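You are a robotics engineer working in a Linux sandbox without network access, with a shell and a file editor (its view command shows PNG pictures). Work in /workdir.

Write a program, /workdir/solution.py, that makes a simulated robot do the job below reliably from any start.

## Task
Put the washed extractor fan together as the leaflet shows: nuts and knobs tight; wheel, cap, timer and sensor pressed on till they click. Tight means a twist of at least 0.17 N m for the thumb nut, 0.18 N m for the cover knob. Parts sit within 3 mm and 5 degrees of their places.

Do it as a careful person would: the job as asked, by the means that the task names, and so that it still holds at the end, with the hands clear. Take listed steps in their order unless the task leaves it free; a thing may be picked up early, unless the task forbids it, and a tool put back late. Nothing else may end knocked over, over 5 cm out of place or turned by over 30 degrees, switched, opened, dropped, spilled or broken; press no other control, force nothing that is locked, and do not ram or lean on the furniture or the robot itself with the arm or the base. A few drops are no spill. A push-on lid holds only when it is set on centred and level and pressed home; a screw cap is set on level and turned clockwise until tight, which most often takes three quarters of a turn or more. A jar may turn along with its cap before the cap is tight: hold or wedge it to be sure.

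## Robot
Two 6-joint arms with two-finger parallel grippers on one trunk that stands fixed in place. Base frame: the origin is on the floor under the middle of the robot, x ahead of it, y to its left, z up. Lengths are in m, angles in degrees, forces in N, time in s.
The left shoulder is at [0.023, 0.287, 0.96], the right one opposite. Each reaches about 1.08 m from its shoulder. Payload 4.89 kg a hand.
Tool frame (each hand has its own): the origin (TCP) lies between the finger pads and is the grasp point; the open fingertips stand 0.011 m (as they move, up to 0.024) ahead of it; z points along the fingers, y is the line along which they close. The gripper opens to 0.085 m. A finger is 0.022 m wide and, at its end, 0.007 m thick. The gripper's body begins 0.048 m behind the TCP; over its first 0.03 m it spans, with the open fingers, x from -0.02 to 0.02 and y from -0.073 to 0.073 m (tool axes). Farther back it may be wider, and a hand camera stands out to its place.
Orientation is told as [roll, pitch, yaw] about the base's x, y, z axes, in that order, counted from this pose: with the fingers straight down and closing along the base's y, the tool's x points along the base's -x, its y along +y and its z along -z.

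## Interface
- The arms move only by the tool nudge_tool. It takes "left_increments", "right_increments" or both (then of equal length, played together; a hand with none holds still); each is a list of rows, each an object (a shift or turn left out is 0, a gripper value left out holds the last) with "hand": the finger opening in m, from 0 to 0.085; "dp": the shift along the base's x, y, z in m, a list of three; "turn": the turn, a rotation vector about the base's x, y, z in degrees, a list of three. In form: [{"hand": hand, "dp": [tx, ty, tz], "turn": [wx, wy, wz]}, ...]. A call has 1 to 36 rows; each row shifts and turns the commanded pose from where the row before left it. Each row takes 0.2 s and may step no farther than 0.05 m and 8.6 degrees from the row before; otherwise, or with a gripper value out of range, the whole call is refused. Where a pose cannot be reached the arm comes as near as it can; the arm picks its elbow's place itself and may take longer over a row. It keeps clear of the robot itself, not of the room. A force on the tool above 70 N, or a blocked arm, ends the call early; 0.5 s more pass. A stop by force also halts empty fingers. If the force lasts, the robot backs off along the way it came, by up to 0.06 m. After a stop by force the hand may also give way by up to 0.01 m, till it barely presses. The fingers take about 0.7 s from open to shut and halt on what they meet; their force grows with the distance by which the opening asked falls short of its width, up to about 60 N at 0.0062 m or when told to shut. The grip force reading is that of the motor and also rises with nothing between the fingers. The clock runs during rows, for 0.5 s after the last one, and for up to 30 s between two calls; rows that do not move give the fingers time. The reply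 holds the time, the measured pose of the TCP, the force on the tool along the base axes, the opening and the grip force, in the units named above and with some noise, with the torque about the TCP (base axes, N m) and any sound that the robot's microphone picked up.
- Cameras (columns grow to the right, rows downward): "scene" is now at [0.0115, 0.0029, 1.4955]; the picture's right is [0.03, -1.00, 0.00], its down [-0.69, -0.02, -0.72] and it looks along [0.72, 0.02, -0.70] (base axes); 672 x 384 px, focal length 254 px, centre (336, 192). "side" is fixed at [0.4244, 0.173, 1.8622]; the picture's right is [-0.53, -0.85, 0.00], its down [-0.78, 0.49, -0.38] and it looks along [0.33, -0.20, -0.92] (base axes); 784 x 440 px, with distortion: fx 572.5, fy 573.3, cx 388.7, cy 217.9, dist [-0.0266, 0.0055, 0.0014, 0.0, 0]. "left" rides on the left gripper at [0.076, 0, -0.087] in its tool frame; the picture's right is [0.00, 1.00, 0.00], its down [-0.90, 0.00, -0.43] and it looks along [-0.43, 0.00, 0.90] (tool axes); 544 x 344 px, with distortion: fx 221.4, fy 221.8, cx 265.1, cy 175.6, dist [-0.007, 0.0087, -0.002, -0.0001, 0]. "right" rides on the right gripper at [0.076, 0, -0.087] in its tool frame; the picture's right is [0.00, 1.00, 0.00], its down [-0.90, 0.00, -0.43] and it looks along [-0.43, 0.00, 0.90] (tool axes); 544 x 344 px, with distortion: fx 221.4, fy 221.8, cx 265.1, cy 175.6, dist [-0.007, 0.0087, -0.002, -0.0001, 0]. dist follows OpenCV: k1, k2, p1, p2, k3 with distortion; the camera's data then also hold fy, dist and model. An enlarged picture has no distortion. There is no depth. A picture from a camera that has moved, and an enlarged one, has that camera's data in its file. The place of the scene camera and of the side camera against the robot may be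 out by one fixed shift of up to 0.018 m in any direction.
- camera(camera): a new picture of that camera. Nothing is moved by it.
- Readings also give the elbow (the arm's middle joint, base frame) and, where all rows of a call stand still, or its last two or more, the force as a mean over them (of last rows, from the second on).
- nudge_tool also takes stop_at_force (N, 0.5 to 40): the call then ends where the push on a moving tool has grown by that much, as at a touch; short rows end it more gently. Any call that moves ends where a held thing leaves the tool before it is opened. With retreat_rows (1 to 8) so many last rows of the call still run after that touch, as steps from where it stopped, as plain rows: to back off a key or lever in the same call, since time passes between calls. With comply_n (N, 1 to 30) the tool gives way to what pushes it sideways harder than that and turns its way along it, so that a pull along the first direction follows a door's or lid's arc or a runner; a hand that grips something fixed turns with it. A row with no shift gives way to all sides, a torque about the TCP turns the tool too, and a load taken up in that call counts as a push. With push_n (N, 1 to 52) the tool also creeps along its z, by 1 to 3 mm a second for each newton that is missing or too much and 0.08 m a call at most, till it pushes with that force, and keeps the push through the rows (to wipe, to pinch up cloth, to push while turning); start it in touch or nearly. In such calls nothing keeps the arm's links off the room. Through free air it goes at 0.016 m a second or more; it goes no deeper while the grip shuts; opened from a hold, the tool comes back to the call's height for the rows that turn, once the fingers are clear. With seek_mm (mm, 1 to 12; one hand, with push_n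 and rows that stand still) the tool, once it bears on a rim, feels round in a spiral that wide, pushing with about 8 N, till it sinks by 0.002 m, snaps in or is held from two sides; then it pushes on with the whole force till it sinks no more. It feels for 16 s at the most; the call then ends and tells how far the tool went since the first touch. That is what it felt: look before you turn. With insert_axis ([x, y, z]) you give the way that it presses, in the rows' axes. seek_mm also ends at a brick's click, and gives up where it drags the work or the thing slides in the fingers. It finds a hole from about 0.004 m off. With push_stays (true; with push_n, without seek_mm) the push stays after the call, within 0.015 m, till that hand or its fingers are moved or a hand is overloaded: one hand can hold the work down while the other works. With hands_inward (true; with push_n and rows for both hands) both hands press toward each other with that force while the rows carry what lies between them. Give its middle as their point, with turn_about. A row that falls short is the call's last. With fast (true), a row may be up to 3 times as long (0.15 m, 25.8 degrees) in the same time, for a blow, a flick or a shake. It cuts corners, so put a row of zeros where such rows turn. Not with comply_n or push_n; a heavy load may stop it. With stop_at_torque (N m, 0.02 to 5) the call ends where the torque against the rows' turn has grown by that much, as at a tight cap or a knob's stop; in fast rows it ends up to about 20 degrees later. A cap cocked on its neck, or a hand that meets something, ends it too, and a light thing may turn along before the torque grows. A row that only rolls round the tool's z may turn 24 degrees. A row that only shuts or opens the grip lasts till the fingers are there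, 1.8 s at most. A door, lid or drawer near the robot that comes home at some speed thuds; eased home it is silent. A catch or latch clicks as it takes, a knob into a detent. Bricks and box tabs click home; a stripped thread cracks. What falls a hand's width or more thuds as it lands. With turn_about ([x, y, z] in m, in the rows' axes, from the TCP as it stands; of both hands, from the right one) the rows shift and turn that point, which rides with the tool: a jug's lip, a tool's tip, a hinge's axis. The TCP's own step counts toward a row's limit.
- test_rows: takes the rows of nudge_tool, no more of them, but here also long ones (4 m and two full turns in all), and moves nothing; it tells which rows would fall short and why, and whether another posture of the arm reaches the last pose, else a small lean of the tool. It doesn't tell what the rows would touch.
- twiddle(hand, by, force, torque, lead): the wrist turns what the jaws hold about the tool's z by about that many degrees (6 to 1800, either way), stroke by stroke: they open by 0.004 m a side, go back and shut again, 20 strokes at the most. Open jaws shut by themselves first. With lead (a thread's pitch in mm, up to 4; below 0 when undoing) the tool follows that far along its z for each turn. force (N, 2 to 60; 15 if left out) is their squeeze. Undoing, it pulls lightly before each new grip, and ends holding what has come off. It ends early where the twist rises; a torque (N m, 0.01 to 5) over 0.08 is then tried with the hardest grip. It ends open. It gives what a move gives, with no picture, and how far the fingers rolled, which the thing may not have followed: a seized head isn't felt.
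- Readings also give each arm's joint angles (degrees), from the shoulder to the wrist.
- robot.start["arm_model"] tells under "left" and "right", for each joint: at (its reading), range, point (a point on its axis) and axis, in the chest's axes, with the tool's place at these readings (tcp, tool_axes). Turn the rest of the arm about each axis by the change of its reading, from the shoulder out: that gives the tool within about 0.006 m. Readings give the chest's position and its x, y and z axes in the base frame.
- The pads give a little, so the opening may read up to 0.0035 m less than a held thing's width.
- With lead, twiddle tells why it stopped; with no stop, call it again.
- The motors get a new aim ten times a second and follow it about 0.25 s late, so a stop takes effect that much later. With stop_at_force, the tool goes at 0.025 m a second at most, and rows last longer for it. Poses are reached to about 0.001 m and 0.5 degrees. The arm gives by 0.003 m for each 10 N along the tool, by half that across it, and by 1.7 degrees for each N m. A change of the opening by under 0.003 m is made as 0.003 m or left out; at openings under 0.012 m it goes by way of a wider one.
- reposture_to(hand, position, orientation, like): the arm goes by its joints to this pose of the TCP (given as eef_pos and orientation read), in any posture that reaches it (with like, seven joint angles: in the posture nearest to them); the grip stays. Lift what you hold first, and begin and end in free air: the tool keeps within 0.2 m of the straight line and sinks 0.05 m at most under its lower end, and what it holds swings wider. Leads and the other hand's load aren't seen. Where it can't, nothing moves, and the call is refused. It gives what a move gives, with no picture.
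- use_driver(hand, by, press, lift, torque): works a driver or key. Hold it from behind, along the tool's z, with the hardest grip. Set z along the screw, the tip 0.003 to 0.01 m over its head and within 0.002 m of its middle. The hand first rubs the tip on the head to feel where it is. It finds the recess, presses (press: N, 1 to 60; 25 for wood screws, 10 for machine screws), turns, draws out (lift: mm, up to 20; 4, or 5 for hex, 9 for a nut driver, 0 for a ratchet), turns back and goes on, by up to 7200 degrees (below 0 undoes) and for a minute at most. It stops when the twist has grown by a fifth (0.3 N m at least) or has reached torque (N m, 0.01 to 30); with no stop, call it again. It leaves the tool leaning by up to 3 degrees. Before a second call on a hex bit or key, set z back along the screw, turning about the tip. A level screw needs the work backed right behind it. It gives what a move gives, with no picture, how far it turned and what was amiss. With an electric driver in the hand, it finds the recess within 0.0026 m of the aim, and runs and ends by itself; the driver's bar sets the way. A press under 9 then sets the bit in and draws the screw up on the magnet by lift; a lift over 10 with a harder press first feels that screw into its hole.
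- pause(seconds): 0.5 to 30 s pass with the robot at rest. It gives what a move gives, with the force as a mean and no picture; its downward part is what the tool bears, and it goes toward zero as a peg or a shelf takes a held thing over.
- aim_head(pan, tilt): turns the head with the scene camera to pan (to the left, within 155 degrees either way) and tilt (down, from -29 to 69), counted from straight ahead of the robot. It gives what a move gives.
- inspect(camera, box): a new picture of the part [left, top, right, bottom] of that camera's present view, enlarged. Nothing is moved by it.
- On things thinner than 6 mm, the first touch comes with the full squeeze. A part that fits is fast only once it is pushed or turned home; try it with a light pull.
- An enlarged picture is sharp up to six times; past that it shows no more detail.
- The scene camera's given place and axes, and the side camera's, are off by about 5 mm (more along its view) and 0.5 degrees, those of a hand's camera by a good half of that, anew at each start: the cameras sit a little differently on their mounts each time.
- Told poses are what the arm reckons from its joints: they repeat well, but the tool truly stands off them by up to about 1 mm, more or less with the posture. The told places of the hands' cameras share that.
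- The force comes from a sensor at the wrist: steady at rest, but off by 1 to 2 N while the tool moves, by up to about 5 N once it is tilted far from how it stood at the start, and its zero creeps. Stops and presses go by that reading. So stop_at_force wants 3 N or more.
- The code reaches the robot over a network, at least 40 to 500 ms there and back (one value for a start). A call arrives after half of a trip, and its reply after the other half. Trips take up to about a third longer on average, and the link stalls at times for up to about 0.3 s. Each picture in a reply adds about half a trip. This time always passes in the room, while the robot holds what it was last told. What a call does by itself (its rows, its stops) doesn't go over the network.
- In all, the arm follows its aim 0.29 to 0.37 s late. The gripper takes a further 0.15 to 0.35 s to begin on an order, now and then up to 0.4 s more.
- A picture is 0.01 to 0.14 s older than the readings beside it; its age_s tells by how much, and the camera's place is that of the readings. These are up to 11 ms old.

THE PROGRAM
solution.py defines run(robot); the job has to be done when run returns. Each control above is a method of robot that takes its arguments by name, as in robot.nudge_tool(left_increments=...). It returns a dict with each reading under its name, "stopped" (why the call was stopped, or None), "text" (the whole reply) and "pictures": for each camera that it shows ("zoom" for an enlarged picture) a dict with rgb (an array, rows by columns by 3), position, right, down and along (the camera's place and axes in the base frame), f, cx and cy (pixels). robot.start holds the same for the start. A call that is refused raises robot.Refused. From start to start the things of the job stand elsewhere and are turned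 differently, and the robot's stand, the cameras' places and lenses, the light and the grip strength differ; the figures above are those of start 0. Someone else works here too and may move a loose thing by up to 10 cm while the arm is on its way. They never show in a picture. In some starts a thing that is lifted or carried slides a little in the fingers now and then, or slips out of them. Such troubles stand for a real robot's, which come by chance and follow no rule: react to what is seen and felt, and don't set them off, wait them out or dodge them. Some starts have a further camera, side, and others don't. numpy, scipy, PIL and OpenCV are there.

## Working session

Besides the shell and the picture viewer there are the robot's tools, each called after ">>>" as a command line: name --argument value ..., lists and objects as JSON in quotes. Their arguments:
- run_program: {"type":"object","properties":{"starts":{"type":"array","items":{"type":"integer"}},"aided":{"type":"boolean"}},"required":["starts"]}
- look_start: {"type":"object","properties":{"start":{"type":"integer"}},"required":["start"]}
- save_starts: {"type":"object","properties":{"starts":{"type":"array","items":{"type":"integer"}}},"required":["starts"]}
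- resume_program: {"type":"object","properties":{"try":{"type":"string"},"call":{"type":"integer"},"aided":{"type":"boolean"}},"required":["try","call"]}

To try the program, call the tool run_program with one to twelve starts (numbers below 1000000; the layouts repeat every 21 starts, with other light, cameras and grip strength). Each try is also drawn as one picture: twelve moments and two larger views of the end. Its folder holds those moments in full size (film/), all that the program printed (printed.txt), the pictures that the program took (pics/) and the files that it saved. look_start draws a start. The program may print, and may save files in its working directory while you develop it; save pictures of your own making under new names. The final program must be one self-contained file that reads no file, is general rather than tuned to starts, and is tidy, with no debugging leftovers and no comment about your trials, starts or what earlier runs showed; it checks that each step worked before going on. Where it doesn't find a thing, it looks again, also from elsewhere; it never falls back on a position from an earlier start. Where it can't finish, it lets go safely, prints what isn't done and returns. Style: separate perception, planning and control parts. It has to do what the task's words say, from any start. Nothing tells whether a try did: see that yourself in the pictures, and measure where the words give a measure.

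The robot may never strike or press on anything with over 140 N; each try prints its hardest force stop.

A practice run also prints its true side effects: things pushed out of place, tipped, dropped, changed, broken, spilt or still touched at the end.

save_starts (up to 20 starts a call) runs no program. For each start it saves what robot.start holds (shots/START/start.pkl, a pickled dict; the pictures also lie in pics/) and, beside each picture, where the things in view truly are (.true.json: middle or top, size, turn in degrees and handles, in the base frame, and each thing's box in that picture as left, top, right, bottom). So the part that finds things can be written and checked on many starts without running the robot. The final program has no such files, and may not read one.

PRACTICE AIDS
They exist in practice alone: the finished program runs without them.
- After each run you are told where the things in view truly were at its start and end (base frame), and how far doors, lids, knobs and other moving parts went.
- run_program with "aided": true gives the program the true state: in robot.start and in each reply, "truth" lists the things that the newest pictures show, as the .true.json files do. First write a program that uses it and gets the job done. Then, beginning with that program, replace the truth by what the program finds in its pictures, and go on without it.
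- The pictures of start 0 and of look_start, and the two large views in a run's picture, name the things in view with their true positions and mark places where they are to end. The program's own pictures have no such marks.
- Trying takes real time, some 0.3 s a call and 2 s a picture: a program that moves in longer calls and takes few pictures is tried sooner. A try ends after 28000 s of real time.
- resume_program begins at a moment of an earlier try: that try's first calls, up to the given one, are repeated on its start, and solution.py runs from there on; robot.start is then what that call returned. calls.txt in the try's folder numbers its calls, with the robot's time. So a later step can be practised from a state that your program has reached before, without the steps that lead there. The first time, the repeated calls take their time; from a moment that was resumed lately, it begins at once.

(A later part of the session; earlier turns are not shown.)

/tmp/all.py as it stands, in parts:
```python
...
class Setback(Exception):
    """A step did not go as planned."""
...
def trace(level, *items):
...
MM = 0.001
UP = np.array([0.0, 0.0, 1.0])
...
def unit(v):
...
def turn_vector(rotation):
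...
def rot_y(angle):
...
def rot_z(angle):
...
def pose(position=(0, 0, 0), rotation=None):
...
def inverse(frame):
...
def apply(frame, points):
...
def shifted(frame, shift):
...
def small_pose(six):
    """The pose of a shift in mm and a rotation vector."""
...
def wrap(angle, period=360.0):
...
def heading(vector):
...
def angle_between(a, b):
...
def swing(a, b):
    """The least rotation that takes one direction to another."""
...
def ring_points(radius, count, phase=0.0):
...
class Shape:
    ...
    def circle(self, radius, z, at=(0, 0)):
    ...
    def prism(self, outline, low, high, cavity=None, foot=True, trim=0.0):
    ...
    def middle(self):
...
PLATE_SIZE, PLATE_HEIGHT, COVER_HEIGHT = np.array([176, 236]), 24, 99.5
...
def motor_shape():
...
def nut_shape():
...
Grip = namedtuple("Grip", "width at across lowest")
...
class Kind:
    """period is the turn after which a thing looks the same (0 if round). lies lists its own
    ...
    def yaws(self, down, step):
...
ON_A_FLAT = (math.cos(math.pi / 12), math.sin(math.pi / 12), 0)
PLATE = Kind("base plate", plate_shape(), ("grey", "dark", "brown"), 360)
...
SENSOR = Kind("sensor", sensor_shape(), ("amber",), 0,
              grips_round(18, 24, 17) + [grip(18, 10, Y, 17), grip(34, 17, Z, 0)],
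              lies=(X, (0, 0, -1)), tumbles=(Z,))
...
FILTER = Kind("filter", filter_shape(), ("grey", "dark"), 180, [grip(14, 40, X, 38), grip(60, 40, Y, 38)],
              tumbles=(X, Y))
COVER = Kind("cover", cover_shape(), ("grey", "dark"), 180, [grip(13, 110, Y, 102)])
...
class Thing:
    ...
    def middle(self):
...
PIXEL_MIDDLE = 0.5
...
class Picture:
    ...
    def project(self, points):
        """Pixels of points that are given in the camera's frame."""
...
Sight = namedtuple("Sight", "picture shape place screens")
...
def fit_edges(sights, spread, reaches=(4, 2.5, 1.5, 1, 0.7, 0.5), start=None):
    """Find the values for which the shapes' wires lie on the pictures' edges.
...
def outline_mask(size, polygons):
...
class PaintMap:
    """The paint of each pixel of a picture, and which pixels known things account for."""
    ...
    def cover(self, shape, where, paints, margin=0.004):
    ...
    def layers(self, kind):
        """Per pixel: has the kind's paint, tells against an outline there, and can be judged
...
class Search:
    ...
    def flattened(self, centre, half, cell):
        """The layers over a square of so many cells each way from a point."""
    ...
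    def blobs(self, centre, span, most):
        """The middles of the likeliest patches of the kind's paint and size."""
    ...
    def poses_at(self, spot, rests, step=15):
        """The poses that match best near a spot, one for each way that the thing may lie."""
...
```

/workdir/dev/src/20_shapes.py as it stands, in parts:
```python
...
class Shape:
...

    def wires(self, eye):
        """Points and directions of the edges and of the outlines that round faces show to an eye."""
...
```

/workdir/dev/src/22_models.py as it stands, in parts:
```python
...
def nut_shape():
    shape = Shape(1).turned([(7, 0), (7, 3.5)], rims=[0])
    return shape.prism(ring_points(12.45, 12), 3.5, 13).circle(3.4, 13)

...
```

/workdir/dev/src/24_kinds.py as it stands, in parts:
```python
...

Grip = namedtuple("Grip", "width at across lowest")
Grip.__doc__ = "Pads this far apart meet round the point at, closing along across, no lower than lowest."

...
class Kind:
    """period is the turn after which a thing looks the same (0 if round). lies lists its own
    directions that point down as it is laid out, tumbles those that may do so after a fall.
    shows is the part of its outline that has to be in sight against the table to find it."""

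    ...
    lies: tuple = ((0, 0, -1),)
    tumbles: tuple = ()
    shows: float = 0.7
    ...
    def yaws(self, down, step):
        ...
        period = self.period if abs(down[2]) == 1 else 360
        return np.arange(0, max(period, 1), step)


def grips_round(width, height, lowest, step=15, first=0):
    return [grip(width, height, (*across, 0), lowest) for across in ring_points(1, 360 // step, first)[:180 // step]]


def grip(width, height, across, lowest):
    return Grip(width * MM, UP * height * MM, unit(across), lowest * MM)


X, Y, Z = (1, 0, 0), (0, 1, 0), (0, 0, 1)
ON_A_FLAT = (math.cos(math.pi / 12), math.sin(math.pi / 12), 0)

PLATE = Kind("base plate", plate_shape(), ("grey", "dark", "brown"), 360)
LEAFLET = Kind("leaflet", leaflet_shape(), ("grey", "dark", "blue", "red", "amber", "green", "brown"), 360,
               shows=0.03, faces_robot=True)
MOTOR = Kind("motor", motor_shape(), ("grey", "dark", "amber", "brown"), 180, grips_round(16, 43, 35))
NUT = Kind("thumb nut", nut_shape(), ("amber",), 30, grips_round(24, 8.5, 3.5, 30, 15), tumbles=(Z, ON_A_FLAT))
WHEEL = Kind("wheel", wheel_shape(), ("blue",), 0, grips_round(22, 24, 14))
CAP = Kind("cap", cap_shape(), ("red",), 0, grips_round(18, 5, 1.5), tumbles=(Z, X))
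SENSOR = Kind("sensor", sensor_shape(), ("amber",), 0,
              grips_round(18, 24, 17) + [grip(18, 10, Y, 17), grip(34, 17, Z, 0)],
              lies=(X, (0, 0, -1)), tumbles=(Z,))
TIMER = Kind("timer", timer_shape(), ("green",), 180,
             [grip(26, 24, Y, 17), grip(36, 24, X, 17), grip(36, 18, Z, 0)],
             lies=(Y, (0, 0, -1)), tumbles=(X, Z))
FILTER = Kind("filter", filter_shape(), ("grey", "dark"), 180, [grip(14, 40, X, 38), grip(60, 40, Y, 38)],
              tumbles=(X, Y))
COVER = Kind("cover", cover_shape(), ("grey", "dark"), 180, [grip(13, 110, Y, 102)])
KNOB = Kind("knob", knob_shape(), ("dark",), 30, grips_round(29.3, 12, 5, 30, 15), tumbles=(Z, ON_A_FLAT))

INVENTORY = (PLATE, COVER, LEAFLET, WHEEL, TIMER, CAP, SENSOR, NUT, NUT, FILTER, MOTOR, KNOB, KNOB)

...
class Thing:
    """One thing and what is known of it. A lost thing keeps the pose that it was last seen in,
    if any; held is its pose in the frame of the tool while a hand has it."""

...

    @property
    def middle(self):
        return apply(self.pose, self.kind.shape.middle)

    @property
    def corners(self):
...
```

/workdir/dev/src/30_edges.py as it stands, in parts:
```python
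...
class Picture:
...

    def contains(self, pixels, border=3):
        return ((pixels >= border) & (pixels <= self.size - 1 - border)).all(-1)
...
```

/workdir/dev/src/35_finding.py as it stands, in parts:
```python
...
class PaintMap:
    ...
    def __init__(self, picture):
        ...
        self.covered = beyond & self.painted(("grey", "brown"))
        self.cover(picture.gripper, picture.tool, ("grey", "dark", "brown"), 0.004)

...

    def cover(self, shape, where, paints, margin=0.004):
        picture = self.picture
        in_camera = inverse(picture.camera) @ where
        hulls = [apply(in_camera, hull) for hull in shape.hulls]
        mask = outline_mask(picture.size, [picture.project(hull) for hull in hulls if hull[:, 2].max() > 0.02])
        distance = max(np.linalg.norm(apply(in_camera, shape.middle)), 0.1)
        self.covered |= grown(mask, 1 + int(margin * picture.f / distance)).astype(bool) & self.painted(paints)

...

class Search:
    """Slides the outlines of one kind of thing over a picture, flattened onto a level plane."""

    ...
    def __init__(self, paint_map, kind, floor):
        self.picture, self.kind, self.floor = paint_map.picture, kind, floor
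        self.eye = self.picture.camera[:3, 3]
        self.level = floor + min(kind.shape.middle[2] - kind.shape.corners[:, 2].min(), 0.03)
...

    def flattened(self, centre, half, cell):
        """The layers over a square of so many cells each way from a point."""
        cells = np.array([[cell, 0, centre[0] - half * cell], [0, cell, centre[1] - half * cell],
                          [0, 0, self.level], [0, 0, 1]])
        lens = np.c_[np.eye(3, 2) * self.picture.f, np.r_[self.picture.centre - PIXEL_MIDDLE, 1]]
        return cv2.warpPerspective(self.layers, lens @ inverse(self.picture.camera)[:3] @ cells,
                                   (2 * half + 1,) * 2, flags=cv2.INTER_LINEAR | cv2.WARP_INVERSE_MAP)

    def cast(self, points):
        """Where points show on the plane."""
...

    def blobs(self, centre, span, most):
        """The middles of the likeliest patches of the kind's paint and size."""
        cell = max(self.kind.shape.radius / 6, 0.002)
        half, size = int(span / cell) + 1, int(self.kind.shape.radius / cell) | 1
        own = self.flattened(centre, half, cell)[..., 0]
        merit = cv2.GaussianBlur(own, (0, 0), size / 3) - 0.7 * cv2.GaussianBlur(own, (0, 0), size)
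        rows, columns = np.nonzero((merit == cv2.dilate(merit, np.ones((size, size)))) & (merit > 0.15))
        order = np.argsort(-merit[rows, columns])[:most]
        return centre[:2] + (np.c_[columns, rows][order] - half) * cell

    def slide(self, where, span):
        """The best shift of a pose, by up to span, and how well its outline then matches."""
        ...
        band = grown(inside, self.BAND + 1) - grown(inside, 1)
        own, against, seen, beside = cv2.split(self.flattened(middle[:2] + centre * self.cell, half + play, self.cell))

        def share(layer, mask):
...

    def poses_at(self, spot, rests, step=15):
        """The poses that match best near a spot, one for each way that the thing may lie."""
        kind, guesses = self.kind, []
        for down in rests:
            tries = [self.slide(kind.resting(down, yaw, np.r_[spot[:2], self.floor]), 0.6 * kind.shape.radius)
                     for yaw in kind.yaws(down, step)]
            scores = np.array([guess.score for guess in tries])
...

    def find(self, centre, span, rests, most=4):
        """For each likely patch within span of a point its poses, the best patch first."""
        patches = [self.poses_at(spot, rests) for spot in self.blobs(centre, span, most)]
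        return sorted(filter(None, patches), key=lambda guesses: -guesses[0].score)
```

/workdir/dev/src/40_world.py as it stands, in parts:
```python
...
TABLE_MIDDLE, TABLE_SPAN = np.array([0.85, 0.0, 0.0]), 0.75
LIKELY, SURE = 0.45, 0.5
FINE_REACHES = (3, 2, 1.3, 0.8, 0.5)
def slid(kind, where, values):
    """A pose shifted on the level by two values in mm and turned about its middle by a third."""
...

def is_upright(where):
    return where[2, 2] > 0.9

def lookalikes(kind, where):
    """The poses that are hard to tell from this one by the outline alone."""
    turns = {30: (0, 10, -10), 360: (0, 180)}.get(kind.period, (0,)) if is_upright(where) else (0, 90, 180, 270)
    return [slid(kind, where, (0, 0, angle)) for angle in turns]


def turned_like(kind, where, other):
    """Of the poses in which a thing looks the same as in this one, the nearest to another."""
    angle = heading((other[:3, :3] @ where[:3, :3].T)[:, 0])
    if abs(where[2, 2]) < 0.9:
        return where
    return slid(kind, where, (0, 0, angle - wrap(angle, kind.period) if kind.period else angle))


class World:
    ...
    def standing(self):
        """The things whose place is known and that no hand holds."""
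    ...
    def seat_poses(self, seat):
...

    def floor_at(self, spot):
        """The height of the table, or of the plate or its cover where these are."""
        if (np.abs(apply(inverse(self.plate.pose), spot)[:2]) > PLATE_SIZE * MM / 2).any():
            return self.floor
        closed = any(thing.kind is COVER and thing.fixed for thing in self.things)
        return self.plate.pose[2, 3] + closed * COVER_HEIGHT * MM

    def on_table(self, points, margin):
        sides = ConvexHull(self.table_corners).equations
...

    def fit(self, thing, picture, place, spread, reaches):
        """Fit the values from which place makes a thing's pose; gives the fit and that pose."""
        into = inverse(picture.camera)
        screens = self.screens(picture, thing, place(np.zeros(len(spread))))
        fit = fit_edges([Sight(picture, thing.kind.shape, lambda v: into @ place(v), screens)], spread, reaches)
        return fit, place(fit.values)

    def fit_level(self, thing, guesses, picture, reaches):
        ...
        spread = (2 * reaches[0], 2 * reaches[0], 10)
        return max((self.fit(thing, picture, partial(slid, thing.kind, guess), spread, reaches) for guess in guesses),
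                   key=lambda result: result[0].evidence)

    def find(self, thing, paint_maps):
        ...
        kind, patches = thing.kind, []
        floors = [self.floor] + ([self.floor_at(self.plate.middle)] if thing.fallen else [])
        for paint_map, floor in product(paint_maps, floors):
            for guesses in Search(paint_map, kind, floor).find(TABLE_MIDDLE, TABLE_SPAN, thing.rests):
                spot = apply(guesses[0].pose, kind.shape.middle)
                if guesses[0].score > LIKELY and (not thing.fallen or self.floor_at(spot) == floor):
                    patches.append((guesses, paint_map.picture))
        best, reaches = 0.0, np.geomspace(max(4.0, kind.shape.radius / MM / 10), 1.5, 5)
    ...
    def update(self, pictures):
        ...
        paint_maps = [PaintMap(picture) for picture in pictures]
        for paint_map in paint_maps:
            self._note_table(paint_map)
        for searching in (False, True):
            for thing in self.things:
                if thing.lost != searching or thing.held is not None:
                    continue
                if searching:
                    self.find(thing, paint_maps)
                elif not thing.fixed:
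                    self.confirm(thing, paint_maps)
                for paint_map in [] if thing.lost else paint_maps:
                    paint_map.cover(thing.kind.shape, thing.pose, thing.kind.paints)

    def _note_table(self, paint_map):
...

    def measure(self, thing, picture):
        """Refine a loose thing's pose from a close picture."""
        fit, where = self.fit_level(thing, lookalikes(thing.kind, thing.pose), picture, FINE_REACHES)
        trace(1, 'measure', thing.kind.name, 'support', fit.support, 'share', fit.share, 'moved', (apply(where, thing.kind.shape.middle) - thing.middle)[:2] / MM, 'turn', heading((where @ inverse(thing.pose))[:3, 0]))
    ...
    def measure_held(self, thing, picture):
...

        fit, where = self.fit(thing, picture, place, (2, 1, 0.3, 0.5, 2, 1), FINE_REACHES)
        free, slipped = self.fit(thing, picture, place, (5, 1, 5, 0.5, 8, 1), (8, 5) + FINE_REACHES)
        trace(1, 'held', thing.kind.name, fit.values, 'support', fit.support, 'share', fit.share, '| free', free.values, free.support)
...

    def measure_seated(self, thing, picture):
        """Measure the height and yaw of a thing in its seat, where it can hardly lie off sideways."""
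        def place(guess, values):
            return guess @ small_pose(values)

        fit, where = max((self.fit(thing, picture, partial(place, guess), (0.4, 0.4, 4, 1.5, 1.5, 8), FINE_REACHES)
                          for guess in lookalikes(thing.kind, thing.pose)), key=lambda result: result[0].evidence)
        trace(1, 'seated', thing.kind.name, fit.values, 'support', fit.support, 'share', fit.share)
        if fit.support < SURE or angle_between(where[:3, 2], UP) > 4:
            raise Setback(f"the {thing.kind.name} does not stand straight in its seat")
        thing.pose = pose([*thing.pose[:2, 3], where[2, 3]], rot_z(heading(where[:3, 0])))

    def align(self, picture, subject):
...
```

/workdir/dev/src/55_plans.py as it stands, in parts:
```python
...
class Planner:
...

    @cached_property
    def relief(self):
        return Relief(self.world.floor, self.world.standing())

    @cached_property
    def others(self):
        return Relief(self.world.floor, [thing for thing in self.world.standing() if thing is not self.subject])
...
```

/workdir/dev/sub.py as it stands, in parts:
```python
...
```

```bash
cd /workdir/dev; cp -r src src_018; python - <<'E'
from sub import sub
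sub('20',("""    def wires(self, eye):""","""    @cached_property
    def centroid(self):
        volumes = [ConvexHull(hull).volume for hull in self.hulls]
        return np.average([hull.mean(0) for hull in self.hulls], 0, volumes)

    def wires(self, eye):"""))
sub('22',("return shape.prism(ring_points(12.45, 12), 3.5, 13).circle(3.4, 13)","return shape.prism(ring_points(12.45, 12), 3.5, 13).circle(3.4, 13).circle(3.4, 0)"))
sub('24',
('''Grip = namedtuple("Grip", "width at across lowest")
Grip.__doc__ = "Pads this far apart meet round the point at, closing along across, no lower than lowest."''',
'''Grip = namedtuple("Grip", "width at across lowest cost")
Grip.__doc__ = "Pads this far apart meet round the point at, closing along across, no lower than lowest."'''),
('''    directions that point down as it is laid out, tumbles those that may do so after a fall.
    shows is''','''    directions that point down as it is laid out, sides those that do so when it is put on its side.
    shows is'''),
("    tumbles: tuple = ()","    sides: tuple = ()"),
('''        return np.arange(0, max(period, 1), step)
''','''        return np.arange(0, max(period, 1), step)

    @property
    def symmetries(self):
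        return [rot_z(angle) for angle in range(0, 360, self.period or 15)]

    @property
    def stances(self):
        """Its own directions that may point down when it is put on the table: upright first, on its head last."""
        return [-UP, *(symmetry @ side for symmetry in self.symmetries for side in self.sides), UP]

    @property
    def attitudes(self):
        """Rotations that sample all the ways in which it may lie after a fall."""
        around = self.period / 2 + np.arange(0, max(self.period, 1), 45)
        downs = [-UP, UP] + [rot_z(angle) @ rot_y(tilt) @ UP for angle in around for tilt in (45, 90, 135)]
        return [rot_z(yaw) @ swing(down, -UP) for down in downs for yaw in self.yaws(down, 30)]
'''),
('''def grips_round(width, height, lowest, step=15, first=0):
    return [grip(width, height, (*across, 0), lowest) for across in ring_points(1, 360 // step, first)[:180 // step]]


def grip(width, height, across, lowest):
    return Grip(width * MM, UP * height * MM, unit(across), lowest * MM)
''','''def grip(width, height, across, lowest, cost=0.0):
    return Grip(width * MM, UP * height * MM, unit(across), lowest * MM, cost)


def grips_round(width, height, lowest, step=15, first=0, cost=0.0):
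    return [grip(width, height, rot_z(angle)[:, 0], lowest, cost) for angle in range(first, 180, step)]
'''),
('''MOTOR = Kind("motor", motor_shape(), ("grey", "dark", "amber", "brown"), 180, grips_round(16, 43, 35))
NUT = Kind("thumb nut", nut_shape(), ("amber",), 30, grips_round(24, 8.5, 3.5, 30, 15), tumbles=(Z, ON_A_FLAT))''',
'''MOTOR = Kind("motor", motor_shape(), ("grey", "dark", "amber", "brown"), 180,
             grips_round(16, 43, 35) + grips_round(6, 70, 54, cost=2))
NUT = Kind("thumb nut", nut_shape(), ("amber",), 30,
           grips_round(24, 8.5, 2.5, 30, 15) + [grip(13, 6.5, Z, 0, cost=2)], sides=(ON_A_FLAT,))'''),
("grips_round(18, 5, 1.5), tumbles=(Z, X))","grips_round(18, 5, 1.5) + [grip(12, 6, Z, 0, cost=2)], sides=(X,))"),
("lies=(X, (0, 0, -1)), tumbles=(Z,))","lies=(X, (0, 0, -1)), sides=(X,))"),
("lies=(Y, (0, 0, -1)), tumbles=(X, Z))","lies=(Y, (0, 0, -1)), sides=(Y, X))"),
('''[grip(14, 40, X, 38), grip(60, 40, Y, 38)],
              tumbles=(X, Y))''','''[grip(14, 40, X, 38), grip(60, 40, Y, 38)],
              sides=(X, Y))'''),
('''30, grips_round(29.3, 12, 5, 30, 15), tumbles=(Z, ON_A_FLAT))''','''30,
            grips_round(29.3, 12, 4, 30, 15) + [grip(20, 10, Z, 0, cost=2)], sides=(ON_A_FLAT,))'''),
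("CAP, SENSOR, NUT, NUT, FILTER","CAP, NUT, NUT, SENSOR, FILTER"),
('''    """One thing and what is known of it. A lost thing keeps the pose that it was last seen in,
    if any; held is''','''    """One thing and what is known of it. A lost thing keeps the pose that it was last seen in,
    if any; a fallen one may lie in any way; held is'''),
('''
    @property
    def rests(self):
        return self.kind.lies + (self.kind.tumbles if self.fallen else ())
''',''))
sub('30',('''    def contains(self, pixels, border=3):''','''    def flattened(self, layers, centre, half, cell):
        """Layers of this picture as they fall on a level square of so many cells each way from a point."""
        cells = np.array([[cell, 0, centre[0] - half * cell], [0, cell, centre[1] - half * cell],
                          [0, 0, centre[2]], [0, 0, 1]])
        lens = np.c_[np.eye(3, 2) * self.f, np.r_[self.centre - PIXEL_MIDDLE, 1]]
        return cv2.warpPerspective(layers, lens @ inverse(self.camera)[:3] @ cells, (2 * half + 1,) * 2,
                                   flags=cv2.INTER_LINEAR | cv2.WARP_INVERSE_MAP)

    def contains(self, pixels, border=3):'''))
sub('35',
('''        self.cover(picture.gripper, picture.tool, ("grey", "dark", "brown"), 0.004)''','''        self.cover(picture.gripper.hulls, picture.tool, ("grey", "dark", "brown"))'''),
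('''    def cover(self, shape, where, paints, margin=0.004):
        picture = self.picture
        in_camera = inverse(picture.camera) @ where
        hulls = [apply(in_camera, hull) for hull in shape.hulls]
        mask = outline_mask(picture.size, [picture.project(hull) for hull in hulls if hull[:, 2].max() > 0.02])
        distance = max(np.linalg.norm(apply(in_camera, shape.middle)), 0.1)
''','''    def cover(self, hulls, where, paints, margin=0.004):
        picture = self.picture
        in_camera = inverse(picture.camera) @ where
        hulls = [apply(in_camera, hull) for hull in hulls]
        mask = outline_mask(picture.size, [picture.project(hull) for hull in hulls if hull[:, 2].max() > 0.02])
        distance = max(np.linalg.norm(in_camera[:3, 3]), 0.1)
'''),
('''class Search:
''','''def patch_middles(paint_maps, kind, centre, span, levels, most):
    """The likeliest middles of a kind's paint and size that is not accounted for, within span of a
    point. Each lies on the one of these levels on which the pictures agree best."""
    cell = max(kind.shape.radius / 6, 0.002)
    half, size = int(span / cell) + 1, int(kind.shape.radius / cell) | 1
    owns = [paint_map.layers(kind)[..., 0] for paint_map in paint_maps]
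    views = [(paint_map.picture, np.dstack([own, np.ones_like(own)])) for paint_map, own in zip(paint_maps, owns)]
    merits = []
    for level in levels:
        own, count = cv2.split(sum(picture.flattened(layers, (*centre[:2], level), half, cell) for picture, layers in views))
        own = own / np.maximum(count, min(len(views), 2))
        merits.append(cv2.GaussianBlur(own, (0, 0), size / 3) - 0.7 * cv2.GaussianBlur(own, (0, 0), size))
    merit, level = np.max(merits, 0), np.asarray(levels)[np.argmax(merits, 0)]
    rows, columns = np.nonzero((merit == cv2.dilate(merit, np.ones((size, size)))) & (merit > 0.12))
    order = np.argsort(-merit[rows, columns])[:most]
    return np.c_[centre[:2] + (np.c_[columns, rows] - half) * cell, level[rows, columns]][order]


class Search:
'''),
('''        self.picture, self.kind, self.floor = paint_map.picture, kind, floor
''','''        self.paint_map, self.picture, self.kind, self.floor = paint_map, paint_map.picture, kind, floor
'''),
('''    def flattened(self, centre, half, cell):
        """The layers over a square of so many cells each way from a point."""
        cells = np.array([[cell, 0, centre[0] - half * cell], [0, cell, centre[1] - half * cell],
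                          [0, 0, self.level], [0, 0, 1]])
        lens = np.c_[np.eye(3, 2) * self.picture.f, np.r_[self.picture.centre - PIXEL_MIDDLE, 1]]
        return cv2.warpPerspective(self.layers, lens @ inverse(self.picture.camera)[:3] @ cells,
                                   (2 * half + 1,) * 2, flags=cv2.INTER_LINEAR | cv2.WARP_INVERSE_MAP)

''',''),
('''    def blobs(self, centre, span, most):
        """The middles of the likeliest patches of the kind's paint and size."""
        cell = max(self.kind.shape.radius / 6, 0.002)
        half, size = int(span / cell) + 1, int(self.kind.shape.radius / cell) | 1
        own = self.flattened(centre, half, cell)[..., 0]
        merit = cv2.GaussianBlur(own, (0, 0), size / 3) - 0.7 * cv2.GaussianBlur(own, (0, 0), size)
        rows, columns = np.nonzero((merit == cv2.dilate(merit, np.ones((size, size)))) & (merit > 0.15))
        order = np.argsort(-merit[rows, columns])[:most]
        return centre[:2] + (np.c_[columns, rows][order] - half) * cell

''',''),
('''        own, against, seen, beside = cv2.split(self.flattened(middle[:2] + centre * self.cell, half + play, self.cell))
''','''        spot = np.r_[middle[:2] + centre * self.cell, self.level]
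        own, against, seen, beside = cv2.split(self.picture.flattened(self.layers, spot, half + play, self.cell))
'''),
('''    def poses_at(self, spot, rests, step=15):''','''    def poses_at(self, spot):'''),
('''        for down in rests:
''','''        for down in kind.lies:
'''),("kind.yaws(down, step)]","kind.yaws(down, 15)]"),
('''    def find(self, centre, span, rests, most=4):
        """For each likely patch within span of a point its poses, the best patch first."""
        patches = [self.poses_at(spot, rests) for spot in self.blobs(centre, span, most)]
        return sorted(filter(None, patches), key=lambda guesses: -guesses[0].score)
''','''    def find(self, centre, span):
        """For each likely patch within span of a point its poses, the best one first."""
        spots = patch_middles([self.paint_map], self.kind, centre, span, [self.level], 4)
        return list(filter(None, map(self.poses_at, spots)))
'''))
sub('40',
('''def lookalikes(kind, where):
    """The poses that are hard to tell from this one by the outline alone."""
    turns = {30: (0, 10, -10), 360: (0, 180)}.get(kind.period, (0,)) if is_upright(where) else (0, 90, 180, 270)
    return [slid(kind, where, (0, 0, angle)) for angle in turns]


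def turned_like(kind, where, other):
    """Of the poses in which a thing looks the same as in this one, the nearest to another."""
    angle = heading((other[:3, :3] @ where[:3, :3].T)[:, 0])
    if abs(where[2, 2]) < 0.9:
        return where
    return slid(kind, where, (0, 0, angle - wrap(angle, kind.period) if kind.period else angle))
''','''def spun(where, angle):
    """A pose turned about its own z."""
    return where @ pose(rotation=rot_z(angle))


def lookalikes(thing):
    """The poses that are hard to tell from a thing's own by the outline alone."""
    if is_upright(thing.pose) or thing.fallen:
        return [spun(thing.pose, angle) for angle in ((0, 10, -10) if thing.kind.period == 30 else (0,))]
    return [slid(thing.kind, thing.pose, (0, 0, angle)) for angle in (0, 90, 180, 270)]


def turned_like(kind, where, other):
    """Of the poses in which a thing looks the same as in this one, the nearest to another."""
    angle = heading(where[:3, :3].T @ other[:3, 0])
    return spun(where, angle - wrap(angle, kind.period) if kind.period else angle) if is_upright(where) else where
'''),
('''    def floor_at(self, spot):
        """The height of the table, or of the plate or its cover where these are."""
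        if (np.abs(apply(inverse(self.plate.pose), spot)[:2]) > PLATE_SIZE * MM / 2).any():
            return self.floor
        closed = any(thing.kind is COVER and thing.fixed for thing in self.things)
        return self.plate.pose[2, 3] + closed * COVER_HEIGHT * MM

''','''    def pose_in_seat(self, thing, seat):
        """The exact pose of a thing that has been found standing in a seat; None if it does not."""
        for home in self.seat_poses(seat):
            off = inverse(home) @ thing.pose
            if (np.hypot(*off[:2, 3]) < 2 * MM and -2 < off[2, 3] / MM < seat.slip
                    and np.linalg.norm(turn_vector(off[:3, :3])) < 9):
                return pose([*home[:2, 3], thing.pose[2, 3]], rot_z(heading(thing.pose[:3, 0])))
        return None

'''),
('''    def fit(self, thing, picture, place, spread, reaches):
        """Fit the values from which place makes a thing's pose; gives the fit and that pose."""
        into = inverse(picture.camera)
        screens = self.screens(picture, thing, place(np.zeros(len(spread))))
        fit = fit_edges([Sight(picture, thing.kind.shape, lambda v: into @ place(v), screens)], spread, reaches)
        return fit, place(fit.values)
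''','''    def fit(self, thing, pictures, place, spread, reaches):
        """Fit the values from which place makes a thing's pose; gives the fit and that pose."""
        sights = [Sight(picture, thing.kind.shape, lambda values, into=inverse(picture.camera): into @ place(values),
                        self.screens(picture, thing, place(np.zeros(len(spread))))) for picture in pictures]
        fit = fit_edges(sights, spread, reaches)
        return fit, place(fit.values)
'''),
('''        return max((self.fit(thing, picture, partial(slid, thing.kind, guess), spread, reaches) for guess in guesses),
                   key=lambda result: result[0].evidence)
''','''        return best_fits(self.fit(thing, [picture], partial(slid, thing.kind, guess), spread, reaches)
                         for guess in guesses)[0]

    def fit_free(self, thing, guesses, pictures, reaches):
        """Fit guesses at a thing's pose to some pictures, leaving it free to lie in any way."""
        spread = (2 * reaches[0],) * 3 + (20,) * 3
        return best_fits(self.fit(thing, pictures, partial(nudged, thing.kind, guess), spread, reaches)
                         for guess in guesses)
'''),
('''def is_upright(where):''','''def nudged(kind, where, values):
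    """A pose shifted by three values in mm and turned about its middle by three more, in its own axes."""
    return where @ pose(kind.shape.middle) @ small_pose(values) @ pose(-kind.shape.middle)


def best_fits(results):
    return sorted(results, key=lambda result: -result[0].evidence)


def is_upright(where):'''),
('''        floors = [self.floor] + ([self.floor_at(self.plate.middle)] if thing.fallen else [])
        for paint_map, floor in product(paint_maps, floors):
            for guesses in Search(paint_map, kind, floor).find(TABLE_MIDDLE, TABLE_SPAN, thing.rests):
                spot = apply(guesses[0].pose, kind.shape.middle)
                if guesses[0].score > LIKELY and (not thing.fallen or self.floor_at(spot) == floor):
''','''        for paint_map in paint_maps:
            for guesses in Search(paint_map, kind, self.floor).find(TABLE_MIDDLE, TABLE_SPAN):
                if guesses[0].score > LIKELY and self.on_table(guesses[0].pose[None, :3, 3], -0.03)[0]:
'''),
('''                if searching:
                    self.find(thing, paint_maps)
                elif not thing.fixed:
                    self.confirm(thing, paint_maps)
                for paint_map in [] if thing.lost else paint_maps:
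                    paint_map.cover(thing.kind.shape, thing.pose, thing.kind.paints)
''','''                if not thing.fixed and not thing.fallen:
                    (self.find if searching else self.confirm)(thing, paint_maps)
                for paint_map in [] if thing.lost else paint_maps:
                    paint_map.cover(thing.kind.shape.hulls, thing.pose, thing.kind.paints)
'''),
('''    def measure(self, thing, picture):''','''    def suspects(self, thing, pictures, centre, span, levels):
        """Where some pictures show paint like a fallen thing's that nothing else accounts for.
        The broad faces of the plate and the cover do not account for anything dark."""
        paint_maps = [PaintMap(picture) for picture in pictures]
        for paint_map, other in product(paint_maps, self.standing()):
            if other is not thing and not other.lost:
                hulls, paints = other.kind.shape.hulls, other.kind.paints
                broad = other.kind in (PLATE, COVER)
                paint_map.cover(hulls, other.pose, set(paints) - ({"dark"} if broad else set()))
                if broad:
                    paint_map.cover([hull for hull in hulls if np.ptp(hull, axis=0).max() < 0.12], other.pose, paints)
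        spots = patch_middles(paint_maps, thing.kind, centre, span, levels, 6)
        trace(1, 'suspects', thing.kind.name, spots.round(3).tolist())
        return spots[self.on_table(spots, -0.01)]

    def examine(self, thing, pictures, spot):
        """Find how a thing lies near a spot from close pictures of it; tells whether it is there."""
        shape = thing.kind.shape
        levels = np.arange(max(spot[2] - 0.03, self.floor + 0.004), spot[2] + 0.03, 0.003)
        spot = (*self.suspects(thing, pictures, spot, 0.025, levels), spot)[0]
        rotations = thing.kind.attitudes + ([] if thing.pose is None else [thing.pose[:3, :3]])
        guesses = [pose(spot - rotation @ shape.centroid, rotation) for rotation in rotations]
        if thing.pose is not None and np.linalg.norm(thing.middle - spot) < shape.radius:
            guesses.append(thing.pose)
        coarse = self.fit_free(thing, guesses, pictures, np.geomspace(max(4.0, shape.radius / MM / 4), 2, 4))
        fine = self.fit_free(thing, [where for _, where in coarse[:10]], pictures, FINE_REACHES)
        for fit, where in fine[:4]: trace(1, 'examine', thing.kind.name, apply(where, shape.middle), 'down', -where[2, :3], 'low', (apply(where, shape.corners)[:, 2].min() - self.floor) / MM, 'support', fit.support, 'share', fit.share, 'evidence', fit.evidence)
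        fit, where = fine[0]
        if fit.support < SURE or fit.share < 0.15:
            return False
        thing.pose, thing.lost = where, False
        return True

    def measure(self, thing, picture):'''),
("lookalikes(thing.kind, thing.pose), picture, FINE_REACHES)","lookalikes(thing), picture, FINE_REACHES)"),
("self.fit(thing, picture, place, (2, 1,","self.fit(thing, [picture], place, (2, 1,"),
("self.fit(thing, picture, place, (5, 1,","self.fit(thing, [picture], place, (5, 1,"),
('''    def measure_seated(self, thing, picture):
        """Measure the height and yaw of a thing in its seat, where it can hardly lie off sideways."""
        def place(guess, values):
            return guess @ small_pose(values)

        fit, where = max((self.fit(thing, picture, partial(place, guess), (0.4, 0.4, 4, 1.5, 1.5, 8), FINE_REACHES)
                          for guess in lookalikes(thing.kind, thing.pose)), key=lambda result: result[0].evidence)
        trace(1, 'seated', thing.kind.name, fit.values, 'support', fit.support, 'share', fit.share)
        if fit.support < SURE or angle_between(where[:3, 2], UP) > 4:
            raise Setback(f"the {thing.kind.name} does not stand straight in its seat")
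        thing.pose = pose([*thing.pose[:2, 3], where[2, 3]], rot_z(heading(where[:3, 0])))
''','''    def measure_seated(self, thing, seat, picture):
        """Measure the height and yaw of a thing in its seat, where it can hardly lie off sideways;
        tells whether it stands straight there."""
        home = self.seat_poses(seat)[0, 2, 3]
        guesses = [shifted(guess, UP * (home + height * MM - guess[2, 3]))
                   for guess in lookalikes(thing) for height in np.arange(0, seat.slip, 3)]
        fit, where = best_fits(self.fit(thing, [picture], partial(nudged, thing.kind, guess), (0.4, 0.4, 4, 1.5, 1.5, 8),
                                        FINE_REACHES) for guess in guesses)[0]
        trace(1, 'seated', thing.kind.name, fit.values, 'height', (where[2, 3] - home) / MM, 'support', fit.support, 'share', fit.share)
        if fit.support < SURE or angle_between(where[:3, 2], UP) > 4:
            return False
        thing.pose = pose([*thing.pose[:2, 3], where[2, 3]], rot_z(heading(where[:3, 0])))
        return True
'''))
E
sed -n '/def confirm/,/thing.lost = True/p' src/40_world.py | head -5
```

```text
    def confirm(self, thing, paint_maps):
        """Follow a loose thing in the picture that shows it best; it is lost if it has left its place."""
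        views = [(Search(paint_map, thing.kind, thing.floor).slide(thing.pose, 0.008), paint_map.picture)
                 for paint_map in paint_maps if np.linalg.norm((thing.middle - paint_map.picture.tool[:3, 3])[:2]) < 0.25]
        guess, picture = max(views, key=lambda view: view[0].shown, default=(None, None))
```

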